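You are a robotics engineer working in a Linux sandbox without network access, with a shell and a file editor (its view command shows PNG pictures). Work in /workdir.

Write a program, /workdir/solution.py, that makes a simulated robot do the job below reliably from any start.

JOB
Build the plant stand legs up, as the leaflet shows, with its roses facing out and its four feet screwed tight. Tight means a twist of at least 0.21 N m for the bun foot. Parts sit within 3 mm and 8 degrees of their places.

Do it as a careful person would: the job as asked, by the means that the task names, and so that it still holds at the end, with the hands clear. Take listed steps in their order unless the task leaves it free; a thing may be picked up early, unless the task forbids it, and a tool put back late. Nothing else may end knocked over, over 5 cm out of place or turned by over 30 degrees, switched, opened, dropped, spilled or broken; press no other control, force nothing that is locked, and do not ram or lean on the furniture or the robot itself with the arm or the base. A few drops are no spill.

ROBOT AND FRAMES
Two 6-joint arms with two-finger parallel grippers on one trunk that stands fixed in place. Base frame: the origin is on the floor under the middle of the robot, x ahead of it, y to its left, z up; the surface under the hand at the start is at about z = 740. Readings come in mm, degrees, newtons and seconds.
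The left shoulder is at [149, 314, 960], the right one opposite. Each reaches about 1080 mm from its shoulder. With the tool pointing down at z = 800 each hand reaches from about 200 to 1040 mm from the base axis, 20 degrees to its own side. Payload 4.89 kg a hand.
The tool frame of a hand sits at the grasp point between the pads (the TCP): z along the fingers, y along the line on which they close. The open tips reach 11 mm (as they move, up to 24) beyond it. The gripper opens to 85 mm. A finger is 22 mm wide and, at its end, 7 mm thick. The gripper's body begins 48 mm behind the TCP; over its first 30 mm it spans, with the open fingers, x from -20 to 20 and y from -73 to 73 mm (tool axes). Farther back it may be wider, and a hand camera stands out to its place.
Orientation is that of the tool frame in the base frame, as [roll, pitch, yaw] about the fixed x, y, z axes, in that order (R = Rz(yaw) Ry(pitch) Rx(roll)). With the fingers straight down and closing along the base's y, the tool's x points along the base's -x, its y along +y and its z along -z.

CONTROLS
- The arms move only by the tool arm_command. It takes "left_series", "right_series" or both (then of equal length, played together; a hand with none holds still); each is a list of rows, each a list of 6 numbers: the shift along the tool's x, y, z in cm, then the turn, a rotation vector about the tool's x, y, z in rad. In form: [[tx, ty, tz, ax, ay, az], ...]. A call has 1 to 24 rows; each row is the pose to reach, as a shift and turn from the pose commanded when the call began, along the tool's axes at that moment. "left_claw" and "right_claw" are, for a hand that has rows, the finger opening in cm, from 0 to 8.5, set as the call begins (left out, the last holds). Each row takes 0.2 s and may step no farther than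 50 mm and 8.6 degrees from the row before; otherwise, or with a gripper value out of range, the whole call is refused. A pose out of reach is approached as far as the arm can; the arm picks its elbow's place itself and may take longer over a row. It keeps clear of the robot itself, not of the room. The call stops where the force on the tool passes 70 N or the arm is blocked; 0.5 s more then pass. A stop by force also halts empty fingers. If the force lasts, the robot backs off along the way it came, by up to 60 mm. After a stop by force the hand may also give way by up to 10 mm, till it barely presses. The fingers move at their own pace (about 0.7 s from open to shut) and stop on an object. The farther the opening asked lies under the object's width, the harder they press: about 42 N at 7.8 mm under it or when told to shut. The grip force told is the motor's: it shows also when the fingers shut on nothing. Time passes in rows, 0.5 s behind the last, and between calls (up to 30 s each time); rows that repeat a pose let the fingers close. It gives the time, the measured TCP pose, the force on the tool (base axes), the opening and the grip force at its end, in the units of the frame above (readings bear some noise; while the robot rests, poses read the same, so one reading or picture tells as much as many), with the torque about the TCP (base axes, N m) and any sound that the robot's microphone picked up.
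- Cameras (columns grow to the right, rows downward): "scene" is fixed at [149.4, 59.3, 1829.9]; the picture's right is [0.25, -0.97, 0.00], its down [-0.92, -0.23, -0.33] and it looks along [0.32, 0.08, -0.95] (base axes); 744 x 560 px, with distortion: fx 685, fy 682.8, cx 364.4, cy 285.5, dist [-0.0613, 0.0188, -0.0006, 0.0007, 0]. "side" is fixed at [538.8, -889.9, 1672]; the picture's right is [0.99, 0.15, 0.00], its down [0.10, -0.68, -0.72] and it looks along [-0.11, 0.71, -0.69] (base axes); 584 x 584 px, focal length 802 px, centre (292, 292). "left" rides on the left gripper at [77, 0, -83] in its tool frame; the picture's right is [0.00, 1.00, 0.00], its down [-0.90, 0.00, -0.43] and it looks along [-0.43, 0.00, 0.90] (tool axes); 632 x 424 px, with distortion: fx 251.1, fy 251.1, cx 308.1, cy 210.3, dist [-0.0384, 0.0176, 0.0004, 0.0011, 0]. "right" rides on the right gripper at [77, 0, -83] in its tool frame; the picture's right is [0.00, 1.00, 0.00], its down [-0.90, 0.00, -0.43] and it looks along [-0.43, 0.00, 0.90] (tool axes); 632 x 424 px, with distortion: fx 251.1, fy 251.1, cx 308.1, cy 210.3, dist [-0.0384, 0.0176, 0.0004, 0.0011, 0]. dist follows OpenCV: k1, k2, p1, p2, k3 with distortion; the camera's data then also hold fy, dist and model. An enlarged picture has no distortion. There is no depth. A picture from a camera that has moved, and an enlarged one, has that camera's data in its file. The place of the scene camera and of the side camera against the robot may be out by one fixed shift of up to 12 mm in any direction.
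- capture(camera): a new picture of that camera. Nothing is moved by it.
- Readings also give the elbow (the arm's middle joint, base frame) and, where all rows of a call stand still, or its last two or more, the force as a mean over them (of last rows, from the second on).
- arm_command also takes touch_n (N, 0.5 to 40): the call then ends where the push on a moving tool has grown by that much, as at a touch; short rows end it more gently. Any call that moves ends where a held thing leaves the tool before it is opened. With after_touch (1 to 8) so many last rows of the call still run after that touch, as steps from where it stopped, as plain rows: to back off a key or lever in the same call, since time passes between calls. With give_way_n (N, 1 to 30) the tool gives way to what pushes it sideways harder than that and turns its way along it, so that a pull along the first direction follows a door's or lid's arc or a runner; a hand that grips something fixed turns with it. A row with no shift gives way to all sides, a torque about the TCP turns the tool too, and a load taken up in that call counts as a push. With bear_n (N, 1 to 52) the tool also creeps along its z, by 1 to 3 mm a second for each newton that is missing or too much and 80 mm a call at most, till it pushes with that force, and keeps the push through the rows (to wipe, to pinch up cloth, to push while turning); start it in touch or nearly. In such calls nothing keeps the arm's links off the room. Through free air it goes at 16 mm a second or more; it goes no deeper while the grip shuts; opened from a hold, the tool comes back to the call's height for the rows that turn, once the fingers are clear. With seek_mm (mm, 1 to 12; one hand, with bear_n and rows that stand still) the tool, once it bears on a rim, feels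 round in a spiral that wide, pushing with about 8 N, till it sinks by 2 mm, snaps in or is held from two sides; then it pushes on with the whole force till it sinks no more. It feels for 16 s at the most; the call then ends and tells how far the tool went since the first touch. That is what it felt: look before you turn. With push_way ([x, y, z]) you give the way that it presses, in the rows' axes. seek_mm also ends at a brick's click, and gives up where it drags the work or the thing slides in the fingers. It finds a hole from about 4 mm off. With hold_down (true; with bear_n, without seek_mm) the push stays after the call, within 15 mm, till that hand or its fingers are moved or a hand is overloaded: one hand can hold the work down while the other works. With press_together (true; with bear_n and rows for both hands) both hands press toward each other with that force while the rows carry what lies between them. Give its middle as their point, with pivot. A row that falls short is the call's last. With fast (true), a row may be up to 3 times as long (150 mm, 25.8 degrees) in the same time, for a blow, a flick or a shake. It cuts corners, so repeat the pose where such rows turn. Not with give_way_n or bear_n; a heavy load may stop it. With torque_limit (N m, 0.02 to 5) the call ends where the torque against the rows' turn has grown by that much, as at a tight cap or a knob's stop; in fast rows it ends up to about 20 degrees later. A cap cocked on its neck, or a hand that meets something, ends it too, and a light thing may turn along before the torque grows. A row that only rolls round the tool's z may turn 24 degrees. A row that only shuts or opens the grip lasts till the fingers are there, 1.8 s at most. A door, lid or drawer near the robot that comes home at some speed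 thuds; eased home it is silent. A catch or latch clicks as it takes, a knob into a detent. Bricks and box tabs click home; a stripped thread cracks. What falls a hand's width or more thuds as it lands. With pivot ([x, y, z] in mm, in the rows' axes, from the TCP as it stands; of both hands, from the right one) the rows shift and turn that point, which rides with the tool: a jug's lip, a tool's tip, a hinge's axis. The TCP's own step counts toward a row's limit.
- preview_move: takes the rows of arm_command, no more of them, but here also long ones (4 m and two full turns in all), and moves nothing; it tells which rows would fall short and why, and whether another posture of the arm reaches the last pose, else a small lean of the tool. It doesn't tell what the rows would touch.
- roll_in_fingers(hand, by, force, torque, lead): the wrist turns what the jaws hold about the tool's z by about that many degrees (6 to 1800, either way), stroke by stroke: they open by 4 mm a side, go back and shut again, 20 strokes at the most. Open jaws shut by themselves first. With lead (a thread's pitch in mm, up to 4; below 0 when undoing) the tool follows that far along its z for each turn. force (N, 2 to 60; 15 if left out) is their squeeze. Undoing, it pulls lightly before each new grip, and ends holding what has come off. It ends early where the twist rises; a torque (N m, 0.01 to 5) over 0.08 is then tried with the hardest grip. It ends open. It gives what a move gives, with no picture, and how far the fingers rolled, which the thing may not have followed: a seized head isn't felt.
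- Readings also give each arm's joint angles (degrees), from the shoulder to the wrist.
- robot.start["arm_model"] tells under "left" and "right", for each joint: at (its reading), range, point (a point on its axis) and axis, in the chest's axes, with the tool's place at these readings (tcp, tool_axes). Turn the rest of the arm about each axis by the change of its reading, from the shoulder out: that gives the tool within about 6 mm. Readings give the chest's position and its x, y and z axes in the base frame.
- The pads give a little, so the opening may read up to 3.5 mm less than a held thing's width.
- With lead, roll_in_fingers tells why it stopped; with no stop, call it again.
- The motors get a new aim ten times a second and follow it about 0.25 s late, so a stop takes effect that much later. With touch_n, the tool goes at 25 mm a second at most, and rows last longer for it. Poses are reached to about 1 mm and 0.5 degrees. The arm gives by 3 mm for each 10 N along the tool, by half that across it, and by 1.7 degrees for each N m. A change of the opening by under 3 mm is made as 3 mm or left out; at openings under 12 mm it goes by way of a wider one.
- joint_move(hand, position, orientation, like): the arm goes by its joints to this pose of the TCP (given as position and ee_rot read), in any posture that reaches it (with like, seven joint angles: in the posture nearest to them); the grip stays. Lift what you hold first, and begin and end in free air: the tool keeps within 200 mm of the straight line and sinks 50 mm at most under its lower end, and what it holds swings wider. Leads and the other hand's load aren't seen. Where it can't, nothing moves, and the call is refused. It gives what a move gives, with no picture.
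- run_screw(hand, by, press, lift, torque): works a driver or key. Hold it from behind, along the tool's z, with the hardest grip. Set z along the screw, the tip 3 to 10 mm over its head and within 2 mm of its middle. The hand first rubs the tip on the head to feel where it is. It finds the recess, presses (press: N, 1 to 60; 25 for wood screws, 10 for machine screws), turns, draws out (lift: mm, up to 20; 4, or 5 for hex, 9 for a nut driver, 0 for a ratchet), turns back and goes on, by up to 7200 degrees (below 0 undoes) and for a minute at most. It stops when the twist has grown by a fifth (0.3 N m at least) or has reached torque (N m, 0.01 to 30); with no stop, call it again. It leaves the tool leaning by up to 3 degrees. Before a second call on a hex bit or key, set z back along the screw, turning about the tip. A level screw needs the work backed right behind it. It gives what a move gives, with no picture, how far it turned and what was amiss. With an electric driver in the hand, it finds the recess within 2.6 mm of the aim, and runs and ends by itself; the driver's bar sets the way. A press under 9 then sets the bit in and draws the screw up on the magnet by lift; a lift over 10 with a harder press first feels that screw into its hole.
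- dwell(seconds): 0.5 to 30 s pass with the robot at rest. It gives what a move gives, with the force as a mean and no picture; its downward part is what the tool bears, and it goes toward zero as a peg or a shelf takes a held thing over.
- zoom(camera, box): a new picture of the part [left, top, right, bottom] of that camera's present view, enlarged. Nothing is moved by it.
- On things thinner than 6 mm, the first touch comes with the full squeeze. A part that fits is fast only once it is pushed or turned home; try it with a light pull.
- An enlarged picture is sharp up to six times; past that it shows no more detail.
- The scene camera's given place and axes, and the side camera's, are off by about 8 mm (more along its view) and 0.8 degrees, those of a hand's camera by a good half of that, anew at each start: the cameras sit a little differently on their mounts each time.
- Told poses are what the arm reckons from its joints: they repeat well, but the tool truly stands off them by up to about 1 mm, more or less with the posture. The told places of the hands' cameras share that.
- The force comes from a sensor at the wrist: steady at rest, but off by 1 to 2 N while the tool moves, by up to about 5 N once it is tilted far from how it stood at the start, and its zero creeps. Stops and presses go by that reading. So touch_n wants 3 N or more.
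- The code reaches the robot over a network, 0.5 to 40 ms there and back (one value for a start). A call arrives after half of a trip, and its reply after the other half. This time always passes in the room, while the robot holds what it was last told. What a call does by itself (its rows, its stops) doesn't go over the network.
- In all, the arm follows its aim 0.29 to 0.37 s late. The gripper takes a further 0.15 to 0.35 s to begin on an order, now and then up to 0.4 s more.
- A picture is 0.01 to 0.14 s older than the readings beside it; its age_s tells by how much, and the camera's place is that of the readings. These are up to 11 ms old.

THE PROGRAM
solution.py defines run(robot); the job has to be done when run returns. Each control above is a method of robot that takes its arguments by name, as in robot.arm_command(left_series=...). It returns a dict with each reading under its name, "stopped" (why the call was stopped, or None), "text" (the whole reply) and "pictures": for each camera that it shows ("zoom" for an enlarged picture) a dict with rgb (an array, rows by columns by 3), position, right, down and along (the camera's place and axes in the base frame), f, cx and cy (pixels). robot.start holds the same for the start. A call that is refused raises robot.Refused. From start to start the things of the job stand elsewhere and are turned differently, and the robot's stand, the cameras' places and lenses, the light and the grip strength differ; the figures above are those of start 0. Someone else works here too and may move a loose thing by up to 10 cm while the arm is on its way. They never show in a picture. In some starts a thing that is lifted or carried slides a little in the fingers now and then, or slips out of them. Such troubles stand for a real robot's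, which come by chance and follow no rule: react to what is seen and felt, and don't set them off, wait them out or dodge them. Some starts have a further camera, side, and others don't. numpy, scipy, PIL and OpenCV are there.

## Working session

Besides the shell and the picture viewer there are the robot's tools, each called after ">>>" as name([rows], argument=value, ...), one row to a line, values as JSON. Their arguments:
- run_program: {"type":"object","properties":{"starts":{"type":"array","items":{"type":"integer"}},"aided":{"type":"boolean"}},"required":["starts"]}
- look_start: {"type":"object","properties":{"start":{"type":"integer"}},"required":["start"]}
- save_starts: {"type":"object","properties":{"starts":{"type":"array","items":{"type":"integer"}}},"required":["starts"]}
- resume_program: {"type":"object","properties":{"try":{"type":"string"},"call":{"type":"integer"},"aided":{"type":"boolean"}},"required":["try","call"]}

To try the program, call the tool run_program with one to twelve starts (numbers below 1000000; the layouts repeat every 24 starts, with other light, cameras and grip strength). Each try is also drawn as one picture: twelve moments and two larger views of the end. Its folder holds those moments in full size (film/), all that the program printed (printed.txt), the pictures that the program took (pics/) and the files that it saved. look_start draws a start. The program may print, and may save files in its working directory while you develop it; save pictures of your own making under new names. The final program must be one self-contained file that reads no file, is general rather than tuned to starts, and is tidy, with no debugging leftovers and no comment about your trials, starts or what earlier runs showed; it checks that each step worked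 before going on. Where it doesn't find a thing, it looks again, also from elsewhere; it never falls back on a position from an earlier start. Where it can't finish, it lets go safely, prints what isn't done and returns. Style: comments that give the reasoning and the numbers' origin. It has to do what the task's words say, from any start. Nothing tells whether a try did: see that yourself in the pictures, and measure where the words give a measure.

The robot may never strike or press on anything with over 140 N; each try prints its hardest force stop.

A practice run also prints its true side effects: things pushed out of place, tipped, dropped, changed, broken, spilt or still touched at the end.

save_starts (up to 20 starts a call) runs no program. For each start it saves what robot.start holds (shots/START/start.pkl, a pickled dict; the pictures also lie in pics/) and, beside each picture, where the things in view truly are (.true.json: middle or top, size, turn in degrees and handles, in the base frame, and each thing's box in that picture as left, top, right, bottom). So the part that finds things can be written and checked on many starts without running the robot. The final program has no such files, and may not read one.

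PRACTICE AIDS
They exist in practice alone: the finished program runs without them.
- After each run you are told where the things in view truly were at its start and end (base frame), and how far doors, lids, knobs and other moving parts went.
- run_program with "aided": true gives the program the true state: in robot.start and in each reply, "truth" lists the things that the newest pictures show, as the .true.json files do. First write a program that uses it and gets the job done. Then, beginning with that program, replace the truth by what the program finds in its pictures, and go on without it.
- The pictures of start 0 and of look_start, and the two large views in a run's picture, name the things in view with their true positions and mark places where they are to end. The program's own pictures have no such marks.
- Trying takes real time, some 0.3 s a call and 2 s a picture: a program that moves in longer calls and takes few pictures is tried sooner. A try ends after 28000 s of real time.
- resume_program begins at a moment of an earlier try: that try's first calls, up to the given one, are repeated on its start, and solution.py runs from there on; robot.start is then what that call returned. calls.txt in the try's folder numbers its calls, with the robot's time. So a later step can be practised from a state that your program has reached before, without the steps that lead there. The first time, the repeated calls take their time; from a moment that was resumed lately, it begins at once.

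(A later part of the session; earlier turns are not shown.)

```bash
cd /workdir; ls; ls src dev runs; wc -l src/*; cat src/00_head.py src/10_geom.py src/20_shapes.py src/25_parts.py
```

```text
dev
pics
runs
shots
solution.py
src
start0
dev:
basic.py
build.py
lib.py
mont.py
probe_mosaic.py
show.py
state.py
trace.py

runs:
002_start1
004_start1
005_start7
006_start14
007_start14
008_start14
009_start0
009_start1
009_start17
009_start5
010_start0
010_start10
010_start19
010_start21
010_start23
010_start4
010_start6
010_start8
011_start5
012_start5
013_start5
014_start5
015_start5
016_start5
017_start5
018_start5

src:
00_head.py
10_geom.py
20_shapes.py
25_parts.py
30_vision.py
40_arm.py
50_rig.py
60_bench.py
65_survey.py
70_site.py
75_plan.py
80_crew.py
85_work.py
90_build.py
    16 src/00_head.py
    69 src/10_geom.py
   139 src/20_shapes.py
    66 src/25_parts.py
   268 src/30_vision.py
   217 src/40_arm.py
   154 src/50_rig.py
    91 src/60_bench.py
   316 src/65_survey.py
   107 src/70_site.py
   227 src/75_plan.py
   178 src/80_crew.py
    99 src/85_work.py
   215 src/90_build.py
  2162 total
"""Builds the plant stand legs up, in the leaflet's order.

The scene camera finds the bench and the loose parts; a hand camera then fits each part's edges
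just before it is gripped, again in the fingers, and together with the stand just before it goes on.
Lengths are in mm, angles in degrees, forces in N. Poses are 4 x 4 matrices in the base frame.
"""
import copy
import functools
import itertools

import cv2
import numpy as np
from scipy.spatial.transform import Rotation

cv2.setNumThreads(1)


# ---------------------------------------------------------------- poses

def shift(x=0.0, y=0.0, z=0.0):
    T = np.eye(4)
    T[:3, 3] = x, y, z
    return T


def turn(axis, degrees):
    i, j = {"x": (1, 2), "y": (2, 0), "z": (0, 1)}[axis]
    c, s = np.cos(np.radians(degrees)), np.sin(np.radians(degrees))
    T = np.eye(4)
    T[i, i], T[i, j], T[j, i], T[j, j] = c, -s, s, c
    return T


def inverse(T):
    U = np.eye(4)
    U[:3, :3] = T[:3, :3].T
    U[:3, 3] = -T[:3, :3].T @ T[:3, 3]
    return U


def apply(T, points):
    return np.asarray(points, float) @ T[:3, :3].T + T[:3, 3]


def from_twist(twist):
    """Pose from a shift and a rotation vector in radians."""
    T = shift(*twist[:3])
    T[:3, :3] = Rotation.from_rotvec(twist[3:]).as_matrix()
    return T


def to_twist(T):
    return np.r_[T[:3, 3], Rotation.from_matrix(T[:3, :3]).as_rotvec()]


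def apart(A, B):
    """Distance and angle between two poses."""
    twist = to_twist(inverse(A) @ B)
    return norm(twist[:3]), np.degrees(norm(twist[3:]))


def blend(A, B, share):
    return A @ from_twist(share * to_twist(inverse(A) @ B))


def heading(vector):
    return np.degrees(np.arctan2(vector[1], vector[0]))


def wrap(degrees, period=360.0):
    return (degrees + period / 2) % period - period / 2


def norm(vectors):
    return np.sqrt(np.sum(np.square(vectors), -1))


def unit(vectors):
    return vectors / np.maximum(norm(vectors), 1e-9)[..., None]


def hand_pose(point, side, lean=0.0):
    """Fingers down at a point, the camera on the heading `side`, the hand leaning toward the camera."""
    return shift(*point) @ turn("z", side) @ turn("y", lean) @ turn("x", 180)


# ---------------------------------------------------------------- shapes

UP = np.array([0.0, 0.0, 1.0])


def box(x0, x1, y0, y1, z0, z1):
    return np.array([[x0, y0, z0], [x1, y1, z1]], float)


def corners(bounds):
    return np.array(list(itertools.product(*np.transpose(bounds))))


def line_marks(a, b, facing, step):
    """Points, tangents and the surface's normal along a line drawn on a surface."""
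    a, b = np.array(a, float), np.array(b, float)
    n = max(4, int(norm(b - a) / step))
    points = a + np.outer((np.arange(n) + 0.5) / n, b - a)
    return np.c_[points, np.tile(unit(b - a), (n, 1)), np.tile(facing, (n, 1))]


def ring_marks(x, y, z, radius, facing, n=20):
    t = np.arange(n) * 2 * np.pi / n
    c, s, o = np.cos(t), np.sin(t), np.zeros(n)
    return np.c_[x + radius * c, y + radius * s, o + z, -s, c, o, o, o, o + facing]


class Shape:
    """A union of boxes and of solids turned about z, with the lines that a camera sees on it.

    A turned solid is (x, y, profile), the profile a list of (z, radius) from the bottom up.
    `hidden` boxes block the view and the way, but their edges are too vague to be fitted.
    """

    def __init__(self, boxes=(), turned=(), marks=(), hidden=(), step=3.0, bevel=0.5):
        self.boxes = np.array(list(boxes) + list(hidden)).reshape(-1, 2, 3)
        self.turned = [(np.array([x, y]), np.array(profile, float)) for x, y, profile in turned]
        self.marks = np.vstack(list(marks) + [np.zeros((0, 9))])
        self.bevel = bevel
        # Points whose convex hulls make up the shape.
        self.pieces = [corners(b) for b in self.boxes]
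        self.pieces += [np.vstack([ring_marks(*xy, z, r, 1, 12)[:, :3] for z, r in profile]) for xy, profile in self.turned]
        self.hull = np.vstack(self.pieces)
        self.bounds = np.array([self.hull.min(0), self.hull.max(0)])
        self.middle = self.bounds.mean(0)
        self.radius = norm(self.bounds[1] - self.middle)
        self.creases = self._find_creases(boxes, step)
        self.flanks, self.rims, self.grooves = self._find_flanks(step), self._find_rims(step, 1), self._find_rims(step, -1)

    def distance(self, points):
        """Signed distance of points from the shape; measured radially on the turned solids."""
        out = np.full(points.shape[:-1], 1e6)
        for low, high in self.boxes:
            d = np.maximum(low - points, points - high)
            out = np.minimum(out, norm(np.maximum(d, 0)) + np.minimum(d.max(-1), 0))
        for xy, profile in self.turned:
            z = points[..., 2]
            dr = norm(points[..., :2] - xy) - np.interp(z, *profile.T)
            dz = np.maximum(profile[0, 0] - z, z - profile[-1, 0])
            out = np.minimum(out, np.hypot(np.maximum(dr, 0), np.maximum(dz, 0)) + np.minimum(np.maximum(dr, dz), 0))
        return out

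    def skin(self, step):
        """Points spread over the surface."""
        points = []
        for low, high in self.boxes:
            ticks = [np.linspace(a, b, int(np.ceil((b - a) / step)) + 1) for a, b in zip(low, high)]
            points.append(np.stack(np.meshgrid(*ticks), -1).reshape(-1, 3))
        for xy, profile in self.turned:
            for z in np.linspace(profile[0, 0], profile[-1, 0], int(np.ptp(profile[:, 0]) / step) + 2):
                r = np.interp(z, *profile.T)
                points.append(ring_marks(*xy, z, r, 1, int(2 * np.pi * r / step) + 3)[:, :3])
        points = np.vstack(points)
        return points[self.distance(points) > -0.5]

    def _find_creases(self, boxes, step):
        """Points on the boxes' edges that are outer edges of the union: point, tangent, both normals."""
        rows = [np.zeros((0, 12))]
        for b, axis, i, j in itertools.product(boxes, range(3), (0, 1), (0, 1)):
            u, v = (axis + 1) % 3, (axis + 2) % 3
            ends = np.zeros((2, 3))
            ends[:, axis], ends[:, u], ends[:, v] = b[:, axis] + [0.7, -0.7], b[i, u], b[j, v]
            n1, n2 = np.eye(3)[u] * (2 * i - 1), np.eye(3)[v] * (2 * j - 1)
            line = line_marks(*ends, n1, step)
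            free = [self.distance(line[:, :3] + 0.2 * (s * n1 + t * n2)) > 0 for s, t in ((1, 1), (1, -1), (-1, 1))]
            rows.append(np.c_[line, np.tile(n2, (len(line), 1))][np.all(free, 0)])
        rows = np.vstack(rows)
        return rows[np.sort(np.unique(np.round(rows[:, :3] / (0.3 * step)), axis=0, return_index=True)[1])]

    def _find_flanks(self, step):
        """Points along the turned profiles: axis x and y, z, radius, and the normal's r and z parts."""
        rows = [np.zeros((0, 6))]
        for xy, profile in self.turned:
            for a, b in zip(profile[:-1], profile[1:]):
                n = max(1, int(norm(b - a) / step))
                dz, dr = unit(b - a)
                points = a + np.outer((np.arange(n) + 0.5) / n, b - a)
                rows.append(np.c_[np.tile(xy, (n, 1)), points, np.tile([dz, -dr], (n, 1))])
        return np.vstack(rows)

    def _find_rims(self, step, sign):
        """Points round the outer (sign 1) or inner (-1) corners of the turned profiles: point, tangent, both normals."""
        rows = [np.zeros((0, 12))]
        for xy, profile in self.turned:
            slopes = unit(np.diff(np.vstack([[profile[0, 0], 0], profile, [profile[-1, 0], 0]]), axis=0))
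            for (z, r), below, above in zip(profile, slopes, slopes[1:]):
                if sign * (below[1] - above[1]) > 0:
                    ring = ring_marks(*xy, z, r, 1, int(2 * np.pi * r / step) + 6)
                    radial = np.cross(ring[:, 3:6], UP)
                    rows.append(np.c_[ring[:, :6], *(dz * radial - dr * UP for dz, dr in (below, above))])
        return np.vstack(rows)

    def lines(self, eye):
        """Points and tangents of the creases, outlines and marks that face an eye (in the shape's frame)."""
        marks = self.marks[np.sum(unit(eye - self.marks[:, :3]) * self.marks[:, 6:], 1) > 0.15]
        p, tangent, n1, n2 = np.split(self.creases, 4, 1)
        ray = unit(eye - p)
        f1, f2 = np.sum(ray * n1, 1, keepdims=True), np.sum(ray * n2, 1, keepdims=True)
        # A rounded edge shows at its middle when both faces are seen, else where the ray grazes it.
        out = np.where(f1 * f2 > 0, unit(n1 + n2), unit(np.abs(f2) * n1 + np.abs(f1) * n2))
        seen = np.maximum(f1, f2)[:, 0] > 0.05
        found = [marks[:, :6], np.c_[p + self.bevel * (out - n1 - n2), tangent][seen]]
        # On a turned solid the outline runs where the surface turns away from the eye.
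        p, tangent, n1, n2 = np.split(self.rims, 4, 1)
        found.append(self.rims[np.sum((eye - p) * n1, 1) * np.sum((eye - p) * n2, 1) < 0, :6])
        p, tangent, n1, n2 = np.split(self.grooves, 4, 1)
        found.append(self.grooves[np.minimum(np.sum((eye - p) * n1, 1), np.sum((eye - p) * n2, 1)) > 0, :6])
        xy, z, r, nr, nz = self.flanks[:, :2], *self.flanks[:, 2:].T
        offset = eye[:2] - xy
        cos = (nr * r - nz * (eye[2] - z)) / np.maximum(nr * norm(offset), 1e-9)
        for sign in (1, -1):
            t = np.arctan2(offset[:, 1], offset[:, 0]) + sign * np.arccos(np.clip(cos, -1, 1))
            radial = np.c_[np.cos(t), np.sin(t)]
            p = np.c_[xy + r[:, None] * radial, z]
            found.append(np.c_[p, unit(np.cross(np.c_[nr[:, None] * radial, nz], eye - p))][np.abs(cos) < 1])
        found = np.vstack(found)
        return found[:, :3], found[:, 3:]


# ---------------------------------------------------------------- the kit
# Sizes were measured in calibrated hand-camera pictures. Each frame has its origin in the middle of
# the underside, as the part stands in the finished piece.

ROD_PITCH = 72.0        # the rods stand this far from the top's middle, along both of its sides
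BOARD, ROD_TIP = 16.0, 175.0
BLOCK_HEIGHT, APRON_HEIGHT, LEG_HEIGHT, RAIL_HEIGHT, FOOT_HEIGHT = 40.0, 39.0, 95.0, 12.0, 27.0
RAIL_HOLE = ROD_PITCH * 2 ** 0.5
CORNERS = [(-1, -1), (1, -1), (1, 1), (-1, 1)]

STAND = Shape(
    boxes=[box(-100, 100, -100, 100, 0, BOARD)],
    turned=[(ROD_PITCH * x, ROD_PITCH * y, [(BOARD, 3), (ROD_TIP - 1, 3), (ROD_TIP, 2)]) for x, y in CORNERS],
    marks=[line_marks((90 * a[0], 90 * a[1], BOARD), (90 * b[0], 90 * b[1], BOARD), UP, 4)
           for a, b in zip(CORNERS, CORNERS[1:] + CORNERS[:1])]
    + [ring_marks(ROD_PITCH * x, ROD_PITCH * y, ROD_TIP, 2, 1, 10) for x, y in CORNERS],
    step=7, bevel=1.5)

ROD = Shape(turned=[(0, 0, [(-60, 3), (-1, 3), (0, 2)])], marks=[ring_marks(0, 0, 0, 2, 1, 12)], step=2)

# The slots, 7.2 wide and 6 deep, open toward +x and +y.
BLOCK = Shape(
    boxes=[box(-16, 10, -16, 10, 0, 40), box(10, 16, -16, -3.6, 0, 40),
           box(-16, -3.6, 10, 16, 0, 40), box(3.6, 16, 3.6, 16, 0, 40)],
    marks=[ring_marks(0, 0, BLOCK_HEIGHT, 3.8, 1), ring_marks(0, 0, 0, 3.8, -1)], step=2)
SLOT_RIMS = Shape(hidden=BLOCK.boxes, marks=[
    line_marks((*a[::order], BLOCK_HEIGHT), (*b[::order], BLOCK_HEIGHT), UP, 0.8) for order in (1, -1)
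    for a, b in (((10, -3), (10, 3)), ((11, -3.6), (15, -3.6)), ((11, 3.6), (15, 3.6)))])

# The rose and two rows of beads stand out on the side toward -y.
APRON = Shape(
    boxes=[box(-55, 55, -6, 6, 0, APRON_HEIGHT), box(-60, 60, -3.1, 3.1, 0, APRON_HEIGHT)],
    hidden=[box(-53, 53, -8.5, -5, 1.5, 7), box(-53, 53, -8.5, -5, 32, 37.5), box(-30, 30, -10, -5, 11, 28)],
    marks=[line_marks((x, -2.5, z), (x, 2.5, z), facing * UP, 1) for x in (-54.5, 54.5) for z, facing in ((APRON_HEIGHT, 1), (0, -1))],
    step=2.5, bevel=0.8)
APRON_BODY = Shape(hidden=APRON.boxes[:1])

LEG = Shape(
    turned=[(0, 0, [(0, 13.6), (1.3, 15), (5.5, 15), (7, 14), (9, 15), (11.8, 15.4), (14.6, 15), (17.3, 13.8), (20, 15),
                    (23, 15.4), (26, 14.8), (29, 13), (36, 14.3), (55, 13.3), (74, 11.7), (77, 10.8), (79.5, 12.4),
                    (82, 12.9), (84.5, 12.4), (87, 11), (93.7, 11), (95, 9.8)])],
    marks=[ring_marks(0, 0, LEG_HEIGHT, 4.3, 1), ring_marks(0, 0, 0, 4.5, -1)])

# The notch, half as deep as the rail, is on top.
RAIL = Shape(
    boxes=[box(-114, -10.3, -10, 10, 0, 12), box(10.3, 114, -10, 10, 0, 12), box(-10.3, 10.3, -10, 10, 0, 5.8)],
    marks=[ring_marks(side * RAIL_HOLE, 0, z, 3.8, facing)
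           for side in (1, -1) for z, facing in ((RAIL_HEIGHT, 1), (0, -1))], step=4)

# The ring on top is the rim of the brown felt pad.
FOOT = Shape(
    turned=[(0, 0, [(0, 9.8), (3, 12.5), (8, 15.7), (17.5, 16.1), (21, 15.2), (24, 13.1), (26.5, 9.4)])],
    marks=[ring_marks(0, 0, 26.5, 8.1, 1, 30), ring_marks(0, 0, 0, 3.5, -1)], step=2.5)

# The two holders that the kit comes on: a board with pegs for legs, a rack with stops for aprons.
PEG_BOARD = Shape(boxes=[box(-60, 60, -60, 60, 0, 9)], step=5,
                  hidden=[box(-3, 3, -3, 3, 9, 31) + [36 * x, 36 * y, 0] for x, y in CORNERS])
RACK = Shape(boxes=[box(-128.2, 128.2, -40, 40, 0, 6)], step=5,
             hidden=[box(-3, 3, -5, 5, 6, 16) + [x + 13 * side, 34 * y, 0] for x in (-105, -35, 35, 105) for side, y in CORNERS])

# An A3 sheet on a board; its frame has x along the lower edge and y up the sheet. It leans 30 degrees back.
LEAFLET = Shape(boxes=[box(-210.5, 210.5, 0, 301, -3, 0)], step=8)
LEAFLET_SLOPE = 60.0
EASEL = Shape(hidden=[box(-210.5, 210.5, 0, 301, -170, 0)])
```

```bash
cd /workdir; cat src/30_vision.py src/40_arm.py
```

```text
# ---------------------------------------------------------------- pictures and edge fitting

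class View:
    """A picture with its camera. `mounts` holds each camera's measured offset from its told place."""

    def __init__(self, camera, picture, mounts):
        self.camera, self.mounts = camera, mounts
        self.rgb = cv2.GaussianBlur(picture["rgb"].astype(np.float32), (0, 0), 0.8)
        self.open = picture.get("open", np.ones(self.rgb.shape[:2], np.uint8))
        self.focal = np.array([picture["f"], picture.get("fy", picture["f"])])
        # Picture coordinates count from the first pixel's corner, array indices from its middle.
        self.centre = np.array([picture["cx"], picture["cy"]]) - 0.5
        self.lens = picture.get("dist")
        self.told = shift(*picture["position"])
        axes = np.c_[picture["right"], picture["down"], picture["along"]]
        self.told[:3, :3] = Rotation.from_matrix(axes).as_matrix()
        self.slack = np.eye(4)

    @property
    def pose(self):
        return self.told @ self.mounts[self.camera] @ self.slack

    @property
    def eye(self):
        return self.pose[:3, 3]

    def project(self, points):
        q = apply(inverse(self.pose), points)
        xy = q[..., :2] / np.maximum(q[..., 2:], 1.0)
        if self.lens is not None:
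            k1, k2, p1, p2, k3 = self.lens
            x, y = np.clip(xy[..., 0], -3, 3), np.clip(xy[..., 1], -3, 3)
            r = x * x + y * y
            gain = 1 + r * (k1 + r * (k2 + r * k3))
            xy = np.stack([x * gain + 2 * p1 * x * y + p2 * (r + 2 * x * x),
                           y * gain + p1 * (r + 2 * y * y) + 2 * p2 * x * y], -1)
        return xy * self.focal + self.centre

    def shows(self, points, border=3):
        uv = self.project(points)
        return np.all((uv >= border) & (uv < np.array(self.rgb.shape[1::-1]) - 1 - border), -1)

    def clear(self, points):
        """Which points are in the picture and not behind the robot."""
        uv = np.clip(np.rint(self.project(points)), 0, np.array(self.open.shape[::-1]) - 1).astype(int)
        return self.shows(points) & (self.open[uv[..., 1], uv[..., 0]] > 0)

    def cover(self, points):
        """Mark the outline round these points as hidden by the robot."""
        points = points[apply(inverse(self.pose), points)[:, 2] > 10]
        if len(points) > 2:
            cv2.fillConvexPoly(self.open, cv2.convexHull(np.rint(self.project(points)).astype(np.int32)), 0)

    def cover_fingers(self, opening, margin):
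        """For a hand's camera: mark its own fingers, and nothing else, as in the way."""
        self.open[:] = 1
        for b in finger_boxes(opening):
            self.cover(apply(self.tool, corners(b + [[-margin], [margin]])))

    def colours(self, points):
        """Colours at a two-dimensional array of points."""
        uv = self.project(points).astype(np.float32)
        return cv2.remap(self.rgb, uv[..., 0], uv[..., 1], cv2.INTER_LINEAR, borderMode=cv2.BORDER_REPLICATE)

    def pixel(self, points):
        """Size of a pixel at these points."""
        return apply(inverse(self.pose), points)[..., 2] / self.focal[0]


def in_sight(eye, points, solids):
    """Which points no solid (shape, pose, margin) hides from the eye."""
    rays, depth = unit(eye - points), norm(eye - points)
    free = np.ones(len(points), bool)
    for shape, T, margin in solids:
        offset = apply(T, shape.middle) - points
        along = np.sum(offset * rays, 1)
        reach = shape.radius + max(margin, 0)
        near = free & (norm(offset - along[:, None] * rays) < reach) & (along > -reach)
        if not near.any():
            continue
        # March from where each ray enters the shape's bounding box, in strides that cannot skip a rod.
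        U = inverse(T)
        p, d = apply(U, points[near]), rays[near] @ U[:3, :3].T
        grown = shape.bounds + max(margin, 0) * np.array([[-1], [1]])
        t = (grown[:, None] - p) / np.where(np.abs(d) < 1e-9, 1e-9, d)
        first, last = np.maximum(t.min(0).max(1), 0), np.minimum(t.max(0).min(1), depth[near] - 15)
        cut = last > first
        if cut.any():
            first, last = first[cut, None], last[cut, None]
            steps = first + (last - first) * np.linspace(0, 1, int((last - first).max() / 3) + 4)
            blocked = shape.distance(p[cut, None] + steps[..., None] * d[cut, None]).min(1) < margin
            free[np.flatnonzero(near)[cut][blocked]] = False
    return free


class Edges:
    """The lines of a shape that a view should show, and the picture's contrast across each of them."""

    def __init__(self, view, shape, T, reach, others=()):
        points, tangents = shape.lines(apply(inverse(T), view.eye))
        points, tangents = apply(T, points), tangents @ T[:3, :3].T
        keep = view.clear(points)
        keep[keep] = in_sight(view.eye, points[keep], [(shape, T, -0.35), *others])
        across = np.cross(tangents, unit(view.eye - points))
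        keep &= norm(across) > 0.25
        self.points, self.across, tangents = points[keep], unit(across[keep]), tangents[keep]
        self.pixel = view.pixel(self.points)
        if len(self.points) < 8:
            self.points, self.across, self.pixel = self.points[:0], self.across[:0], self.pixel[:0]
            self.offsets, self.contrast = np.linspace(-1, 1, 5), np.zeros((0, 5))
            return
        pixel = np.median(self.pixel)
        reach = max(reach, 3 * pixel)
        stride = max(pixel / 2, reach / 40)
        self.offsets = np.arange(-int(reach / stride) - 2, int(reach / stride) + 3) * stride
        # Contrast is taken over about two pixels, and averaged along the line against the grain.
        gap = max(1, int(round(pixel / stride)))
        samples = self.points[:, None] + self.offsets[:, None] * self.across[:, None]
        slide = tangents[:, None] * min(1.5 * pixel, 0.7)
        colour = sum(view.colours(samples + k * slide) for k in (-1, 0, 1)) / 3
        self.contrast = np.zeros(samples.shape[:2])
        self.contrast[:, gap:-gap] = norm(colour[:, 2 * gap:] - colour[:, :-2 * gap]) / np.sqrt(3)

    def nearest(self, spread):
        """Offset of the likeliest edge at each point, and how clear it is (0 where there is none)."""
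        c = self.contrast
        peak = np.zeros(c.shape, bool)
        # Under 5 grey levels a step is no more than the cameras' grain.
        peak[:, 1:-1] = (c[:, 1:-1] >= c[:, :-2]) & (c[:, 1:-1] > c[:, 2:]) & (c[:, 1:-1] > 5) & (c[:, :-2] * c[:, 2:] > 0)
        spread = np.maximum(spread, 1.2 * self.pixel)[:, None]
        merit = peak * np.sqrt(c) * np.exp(-0.5 * (self.offsets / spread) ** 2)
        rows, k = np.arange(len(c)), np.clip(merit.argmax(1), 1, c.shape[1] - 2)
        low, mid, high = c[rows, k - 1], c[rows, k], c[rows, k + 1]
        fine = np.clip((low - high) / np.minimum(2 * (low - 2 * mid + high), -1e-6), -0.5, 0.5)
        offset = self.offsets[k] + fine * (self.offsets[1] - self.offsets[0])
        return offset, (merit[rows, k] > 0.02) * np.minimum(mid / 20, 1)

    def slopes(self, frame):
        """How far each edge moves across itself for a twist of the shape in that frame."""
        U = inverse(frame)
        across = self.across @ U[:3, :3].T
        return np.c_[across, np.cross(apply(U, self.points), across)]

    def equations(self, spread):
        """Offsets and their weights; edges far beyond the spread are taken for something else's."""
        offset, clear = self.nearest(spread)
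        noise = np.hypot(0.12, 0.3 * self.pixel)
        return offset, clear / noise ** 2 / (1 + (offset / np.maximum(0.6 * spread, noise)) ** 2) ** 2

    def matches(self):
        """How well the picture shows each point's line where it should be, from 0 to 1."""
        offset, clear = self.nearest(0.4)
        return (np.abs(offset) < np.maximum(0.55, 0.8 * self.pixel)) * np.sqrt(clear)

    def support(self):
        return float(np.mean(self.matches())) if len(self.points) else 0.0

    def proof(self, frame, directions):
        """The support, with each point counted by how much it tells about these directions of a twist.

        A long edge says nothing about a slide along it, and must not outvote the short ones across.
        """
        slopes = self.slopes(frame)[:, directions]
        leverage = np.sum(slopes @ np.linalg.inv(slopes.T @ slopes + 0.05 * np.eye(len(directions))) * slopes, 1)
        return float(self.matches() @ leverage) / len(directions)


def spreads(mm, degrees):
    return np.maximum(np.r_[mm, np.radians(degrees)], 1e-6)


def fit(views, shape, T, freedom, reach, others=(), frame=None):
    """Move a shape from pose T onto its edges in the views; gives the pose and its support.

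    `freedom` says how far it may have shifted and turned, along the axes of `frame` (by default the
    base's axes at the shape's middle); `reach` is how far from T its edges are looked for.
    """
    frame = shift(*apply(T, shape.middle)) if frame is None else frame
    twist = np.zeros(6)

    def moved():
        return frame @ from_twist(twist) @ inverse(frame) @ T

    if reach > 2:
        twist = _best_jump([Edges(v, shape, T, 1.6 * reach, others) for v in views], frame, freedom, reach)
    for spread in [s for s in (4.0, 3.0, 2.2) if s < reach / 3] + [1.5, 1.0, 0.6, 0.4, 0.3]:
        normal, pull = np.diag(freedom ** -2), -twist / freedom ** 2
        for view in views:
            edges = Edges(view, shape, moved(), 2.5 * spread, others)
            offset, weight = edges.equations(spread)
            slopes = edges.slopes(shift(*frame[:3, :3] @ twist[:3]) @ frame)
            # Neighbouring points err alike, so a view counts as some 30 separate readings.
            weight = weight * min(1, 30 / max(len(weight), 1))
            normal += slopes.T @ (slopes * weight[:, None])
            pull += slopes.T @ (offset * weight)
        twist = twist + np.linalg.solve(normal, pull)
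    edges = [Edges(v, shape, moved(), 1.2, others) for v in views]
    count = sum(len(e.points) for e in edges)
    return moved(), sum(e.support() * len(e.points) for e in edges) / max(count, 20)


def _best_jump(edge_sets, frame, freedom, reach):
    """Try a grid of twists over the three freest directions; gives the one that meets most edges."""
    edge_sets = [e for e in edge_sets if len(e.points)]
    if not edge_sets:
        return np.zeros(6)
    slopes = [e.slopes(frame) for e in edge_sets]
    lever = np.maximum(np.percentile(np.abs(np.vstack(slopes)), 90, 0), 1e-3)
    span = np.minimum(2.5 * freedom * lever, reach)
    axes = [np.zeros(1)] * 6
    for k in np.argsort(-span)[:3]:
        n = min(int(span[k] / 0.7), 8)
        axes[k] = np.linspace(-1, 1, 2 * n + 1) * (n > 0) * span[k] / lever[k]
    twists = np.stack(np.meshgrid(*axes, indexing="ij"), -1).reshape(-1, 6)
    merit = np.zeros(len(twists))
    for edges, slope in zip(edge_sets, slopes):
        stride = edges.offsets[1] - edges.offsets[0]
        strength = np.sqrt(np.clip(edges.contrast - 4, 0, 40)).astype(np.float32)
        width = 2 * int(max(0.35, reach / 20) / stride) + 1
        strength = cv2.dilate(strength, np.ones((1, width), np.uint8))
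        rows = np.arange(0, len(slope), 1 + len(slope) // 250)
        at = np.rint((twists @ slope[rows].T - edges.offsets[0]) / stride).astype(int)
        merit += strength[rows, np.clip(at, 0, strength.shape[1] - 1)].mean(1) * len(slope)
    return twists[np.argmax(merit * (1 - 0.01 * np.sum((twists / freedom) ** 2, 1)))]


def adjust_mounts(views, things, mounts, doubts, table):
    """Refine the cameras' mounts, the things' places and the table's height together; gives that height.

    `things` are (shape, pose) lists that are changed in place; `doubts` maps each camera to be
    refined to how far off its mount may be.
    """
    cameras = list(doubts)
    first_view = 6 * len(cameras)
    first_thing = first_view + 6 * len(views)
    # The arm stands off its told pose by up to 1 mm, which differs from view to view.
    view_doubts = [spreads([0.3] * 3, [0.03] * 3) if v.camera in HANDS else np.full(6, 1e-6) for v in views]
    doubt = np.concatenate([doubts[c] for c in cameras] + view_doubts + [[20, 20, 0.2]] * len(things) + [[1.0]])
    total = np.zeros(len(doubt))
    total[first_view:first_thing] = np.concatenate([to_twist(view.slack) for view in views])
    for spread in (2.0, 1.2, 0.7, 0.4, 0.3):
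        normal, pull = np.diag(doubt ** -2), -total / doubt ** 2
        for (i, view), (j, (shape, T)) in itertools.product(enumerate(views), enumerate(things)):
            others = [(s, U, 0.5) for k, (s, U) in enumerate(things) if k != j]
            edges = Edges(view, shape, T, 2.5 * spread, others)
            offset, weight = edges.equations(spread)
            slopes = np.zeros((len(offset), len(doubt)))
            own = edges.slopes(shift(*T[:3, 3]))
            slopes[:, first_thing + 3 * j:first_thing + 3 * j + 3], slopes[:, -1] = own[:, [0, 1, 5]], own[:, 2]
            slopes[:, first_view + 6 * i:first_view + 6 * i + 6] = -edges.slopes(view.pose)
            if view.camera in cameras:
                k = 6 * cameras.index(view.camera)
                slopes[:, k:k + 6] = -edges.slopes(view.pose)
            normal += slopes.T @ (slopes * weight[:, None]) / 5
            pull += slopes.T @ (offset * weight) / 5
        step = np.linalg.solve(normal, pull)
        total += step
        for k, camera in enumerate(cameras):
            mounts[camera] = mounts[camera] @ from_twist(step[6 * k:6 * k + 6])
        for i, view in enumerate(views):
            view.slack = view.slack @ from_twist(step[first_view + 6 * i:first_view + 6 * i + 6])
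        for j, thing in enumerate(things):
            x, y, yaw = step[first_thing + 3 * j:first_thing + 3 * j + 3]
            at = thing[1][:3, 3]
            thing[1] = shift(*(at + [x, y, step[-1]])) @ turn("z", np.degrees(yaw)) @ shift(*-at) @ thing[1]
    return table + total[-1]


# ---------------------------------------------------------------- the arms and their room

HANDS = ("left", "right")
# The beam that carries the arms, and the mast behind it.
TRUNK = Shape(hidden=[box(-140, 165, -555, 555, 700, 800), box(-100, -40, -30, 30, 800, 2000)])


def tip_reach(opening):
    """How far the fingertips lie beyond the TCP: each finger swings on a 57 mm link."""
    return np.sqrt(57.0 ** 2 - (opening / 2 - 5) ** 2) - 32.3


def finger_boxes(opening):
    """Both fingers with their links, and the palm, in the tool frame; measured with the other hand's camera."""
    h, tip = opening / 2, tip_reach(opening)
    elbow = 64.5 + 0.13 * opening
    finger = [box(-11, 11, h, h + 7.5, tip - 38, tip), box(-9, 9, h, h + 14, tip - 45, tip - 6.5),
              box(-15, 15, h + 2, h + 34, tip - 62, tip - 44), box(-19.5, 19.5, 5, h + 12, -90, tip - 52),
              box(-15, 15, h + 15, (h + 34 + elbow) / 2, -80, tip - 58), box(-15, 15, 40, elbow, -98, tip - 76)]
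    return finger + [np.sort(b * [1, -1, 1], 0) for b in finger] + [box(-20, 20, -42, 42, -105, -56), box(-3, 3, -42, 42, -56, -48)]


@functools.cache
def hand_skin(opening):
    """Points over the whole hand: fingers, wrist coupling, its plug, and the camera on its stalk."""
    palm, plug = box(-20, 20, -42, 42, -56, -48), box(-57, -33, -18, 18, -126, -84)
    camera = [box(36, 53, -6, 6, -130, -112), box(53, 70, -6, 6, -122, -104), box(64, 102, -13, 13, -120, -84)]
    return Shape(hidden=finger_boxes(opening) + [palm, plug] + camera, turned=[(0, 0, [(-165, 38), (-101, 38)])]).skin(6)


class Arm:
    """A six-joint arm whose right one mirrors the left; lengths come from the robot's own arm model."""

    def __init__(self, hand, start):
        model = start["arm_model"][hand]
        self.mirror = np.array([1.0, 1.0 if hand == "left" else -1.0, 1.0])
        points = np.array(model["point"]) * self.mirror
        self.base = points[0] + np.array(start["chest position"]) * self.mirror
        sideways = np.array(model["axis"][1]) * self.mirror
        sideways *= -np.sign(sideways @ (points[1] - points[0]))
        self.offsets = (points - points[0]) @ sideways
        flat = points - np.outer(self.offsets, sideways)
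        self.upper, self.fore = norm(flat[3] - flat[1]), norm(flat[4] - flat[3])
        self.wrist = abs((points[6] - points[5]) @ (np.array(model["axis"][5]) * self.mirror))
        self.tool = abs((np.array(model["tcp"]) - model["point"][5]) @ np.array(model["axis"][6]))
        # Stay off the joints' ends, the stretched elbow and the wrist's two singular angles.
        self.limits = np.delete(np.array(model["range"]), 2, 0) + [6, -6]
        self.limits[2, 0], self.limits[4] = 16, (25, 155)

    def solve(self, T):
        """Joint angles (elbow up) for a tool pose, or None."""
        x, z, tcp = T[:3, 0] * self.mirror, T[:3, 2] * self.mirror, T[:3, 3] * self.mirror
        centre = tcp - self.tool * z - self.base
        radius = np.hypot(*centre[:2])
        if radius < 1.4 * abs(self.offsets[5]):
            return None
        swing = np.arctan2(centre[1], centre[0]) - np.arcsin(self.offsets[5] / radius)
        ahead, side = np.array([np.cos(swing), np.sin(swing), 0]), np.array([-np.sin(swing), np.cos(swing), 0])
        pitch = np.arctan2(-z @ ahead, -z[2])
        link = np.cos(pitch) * ahead - [0, 0, np.sin(pitch)]
        end = centre - self.wrist * link
        r, h = end @ ahead, end[2]
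        cos = (r * r + h * h - self.upper ** 2 - self.fore ** 2) / (2 * self.upper * self.fore)
        if abs(cos) > 1:
            return None
        bend = np.arccos(cos)
        lift = np.arctan2(r, h) - np.arctan2(self.fore * np.sin(bend), self.upper + self.fore * cos)
        roll = np.arctan2(np.cross(link, x) @ z, -link @ x)
        q = np.degrees([-swing, lift, bend, lift + bend - pitch, np.arccos(np.clip(-z @ side, -1, 1)), roll])
        return q if np.all((q >= self.limits[:, 0]) & (q <= self.limits[:, 1])) else None

    def place(self, Q):
        """Tool poses for rows of joint angles, and balls (x, y, z, radius) that cover the links."""
        swing, lift, bend, dip, fold, roll = np.radians(np.atleast_2d(Q)).T[:, :, None]
        up = np.array([0, 0, 1.0])
        ahead = np.cos(swing) * [1, 0, 0] - np.sin(swing) * [0, 1, 0]
        side = np.cross(up, ahead)
        elbow = self.base + self.upper * (np.sin(lift) * ahead + np.cos(lift) * up)
        end = elbow + self.fore * (np.sin(lift + bend) * ahead + np.cos(lift + bend) * up)
        pitch = lift + bend - dip
        link = np.cos(pitch) * ahead - np.sin(pitch) * up
        z = -np.sin(fold) * (np.sin(pitch) * ahead + np.cos(pitch) * up) - np.cos(fold) * side
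        x = -np.cos(roll) * link + np.sin(roll) * np.cross(z, link)
        knee = end + self.offsets[5] * side
        centre = knee + self.wrist * link
        tcp = centre + self.tool * z
        outer, inner = self.offsets[1] * side, self.offsets[3] * side
        base = self.base + 0 * side
        # Tubes and joint housings from the shoulder out, the radii 6 mm up for the model's error; then the hand.
        links = [(base - 130 * up, base + 15 * up, 66, 3), (base, base + 1.15 * outer, 66, 3),
                 (base + outer, elbow + outer, 56, 12), (elbow + 1.15 * outer, elbow + inner, 64, 4),
                 (elbow + inner, end + inner, 46, 12), (end + inner + 25 * side, knee, 46, 7),
                 (knee - 25 * link, centre, 46, 6), (centre - 25 * z, centre + 80 * z, 44, 6),
                 (tcp - 130 * z, tcp - 20 * z, 62, 3), (tcp - 100 * z + 83 * x, tcp - 115 * z + 55 * x, 25, 2)]
        balls = []
        for a, b, radius, n in links:
            middles = (a[:, None] + np.linspace(0, 1, n)[:, None] * (b - a)[:, None]) * self.mirror
            balls.append(np.concatenate([middles, np.full(middles.shape[:2] + (1,), radius)], 2))
        T = np.tile(np.eye(4), (len(x), 1, 1))
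        T[:, :3, 0], T[:, :3, 2], T[:, :3, 3] = x * self.mirror, z * self.mirror, tcp * self.mirror
        T[:, :3, 1] = np.cross(T[:, :3, 2], T[:, :3, 0])
        return T, np.concatenate(balls, 1)


# Slices of the balls that Arm.place gives.
INNER_LINKS, MOVING_LINKS, HAND_BALLS = slice(0, 32), slice(6, 53), slice(53, 58)


def ball_gap(a, b):
    """Least gap between two sets of balls, for each row of the first."""
    return (norm(a[:, :, None, :3] - b[..., None, :, :3]) - a[:, :, None, 3] - b[..., None, :, 3]).min((1, 2))


class Room:
    """What one arm has to keep clear of: solids (shape, pose, margin) and the other arm's balls."""

    def __init__(self, arm, solids, other_arm):
        self.arm, self.other_arm = arm, other_arm
        self.solids = [(shape, inverse(T), margin) for shape, T, margin in solids]

    def gaps(self, Q, skin, enough=25.0):
        """The gap left beyond each obstacle's margin, up to `enough`, for each row of joint angles."""
        T, balls = self.arm.place(Q)
        links = balls[:, MOVING_LINKS]
        gaps = np.full((len(self.solids) + 2, len(T)), enough)
        gaps[-1] = ball_gap(balls[:, 6:], self.other_arm) - 30
        gaps[-2] = ball_gap(balls[:, HAND_BALLS], balls[:, INNER_LINKS])
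        middle = skin.mean(0)
        spread = norm(skin - middle).max()
        middles = T[:, :3, :3] @ middle + T[:, :3, 3]
        for gap, (shape, U, margin) in zip(gaps, self.solids):
            for points, radii, rows in self._near(shape, U, margin + enough, T, skin, middles, spread, links):
                np.minimum.at(gap, rows, shape.distance(points) - radii - margin)
        return np.minimum(gaps.T, enough)

    @staticmethod
    def _near(shape, U, reach, T, skin, middles, spread, links):
        """The points of hand and links that come near a solid, in its frame, with radii and rows."""
        def outside(points):
            return np.maximum(shape.bounds[0] - points, points - shape.bounds[1]).max(-1)

        points = apply(U, links[..., :3])
        near = outside(points) < links[..., 3] + reach
        if near.any():
            yield points[near], links[..., 3][near], np.nonzero(near)[0]
        rows = np.flatnonzero(outside(apply(U, middles)) < spread + reach)
        if len(rows):
            local = U @ T[rows]
            points = skin @ local[:, :3, :3].transpose(0, 2, 1) + local[:, None, :3, 3]
            near = outside(points) < reach
            yield points[near], 0.0, rows[np.nonzero(near)[0]]

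    def gap_along(self, poses, skin, enough=8.0):
        """Least gap at these tool poses; far below zero where the arm cannot take one of them."""
        Q = [self.arm.solve(T) for T in poses]
        if any(q is None for q in Q):
            return -1000.0
        return self.gaps(np.array(Q), skin, enough).min()

    def is_free(self, a, b, skin, margin):
        """Whether the straight way between two sets of joint angles keeps the margin."""
        n = int(np.abs(b - a) @ [12, 12, 9, 5, 4, 2] / 12) + 2
        Q = np.linspace(a, b, n)
        return all(np.all(self.gaps(Q[k::4], skin, 13.0) >= margin) for k in (2, 0, 1, 3) if k < n)

    def route(self, start, goal, skin, thorough=True):
        """Joint angles to pass through from start to goal, or None."""
        ends = np.array([start, goal])
        # Keep 12 mm in hand; where an end of the way is nearer to an obstacle, come no nearer than that.
        margin = np.minimum(12.0, self.gaps(ends, skin).min(0) - 0.5)
        if self.is_free(start, goal, skin, margin):
            return [start, goal]
        # Next simplest is up, across and down; near full stretch the arm has to draw in as it rises.
        tools = self.arm.place(ends)[0]
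        inward = unit((self.arm.base * self.arm.mirror - tools[:, :3, 3]) * [1, 1, 0])
        for rise, draw in itertools.product((0, 40, 80, 130, 190), (0, 70, 160)):
            top = tools[:, 2, 3].max() + rise
            raised = [self.arm.solve(shift(*draw * d + [0, 0, top - T[2, 3]]) @ T) for T, d in zip(tools, inward)]
            if all(q is not None for q in raised):
                way = [start, *raised, goal]
                if all(self.is_free(a, b, skin, margin) for a, b in zip(way, way[1:])):
                    return self._shorten(way, skin, margin)
        way = self._grow_trees(start, goal, skin, margin) if thorough else None
        return way and self._shorten(way, skin, margin)

    def _shorten(self, way, skin, margin):
        short, at = [way[0]], 0
        while at < len(way) - 1:
            at = next(k for k in range(len(way) - 1, at, -1) if k == at + 1 or self.is_free(way[at], way[k], skin, margin))
            short.append(way[at])
        return short

    def _grow_trees(self, start, goal, skin, margin):
        """Random trees from both ends, over postures in which the fingers still point downward."""
        random = np.random.default_rng(0)
        trees = [[[start]], [[goal]]]
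        low, high = np.minimum(start, goal), np.maximum(start, goal)
        slack = np.array([30, 35, 40, 50, 30, 60])
        low, high = np.maximum(low - slack, self.arm.limits[:, 0]), np.minimum(high + slack, self.arm.limits[:, 1])
        for k in range(600):
            aim = random.uniform(low, high)
            if abs(aim[1] + aim[2] - aim[3]) > 60:
                continue
            reached = []
            for tree, stride in ((trees[k % 2], 25), (trees[1 - k % 2], 400)):
                branch = min(tree, key=lambda b: norm(b[-1] - aim))
                aim = branch[-1] + (aim - branch[-1]) * min(1, stride / norm(aim - branch[-1]))
                if not self.is_free(branch[-1], aim, skin, margin):
                    break
                tree.append(branch + [aim])
                reached.append(tree[-1])
            if len(reached) == 2:
                first, second = reached[::-1] if k % 2 else reached
                return first + second[-2::-1]
        return None
```

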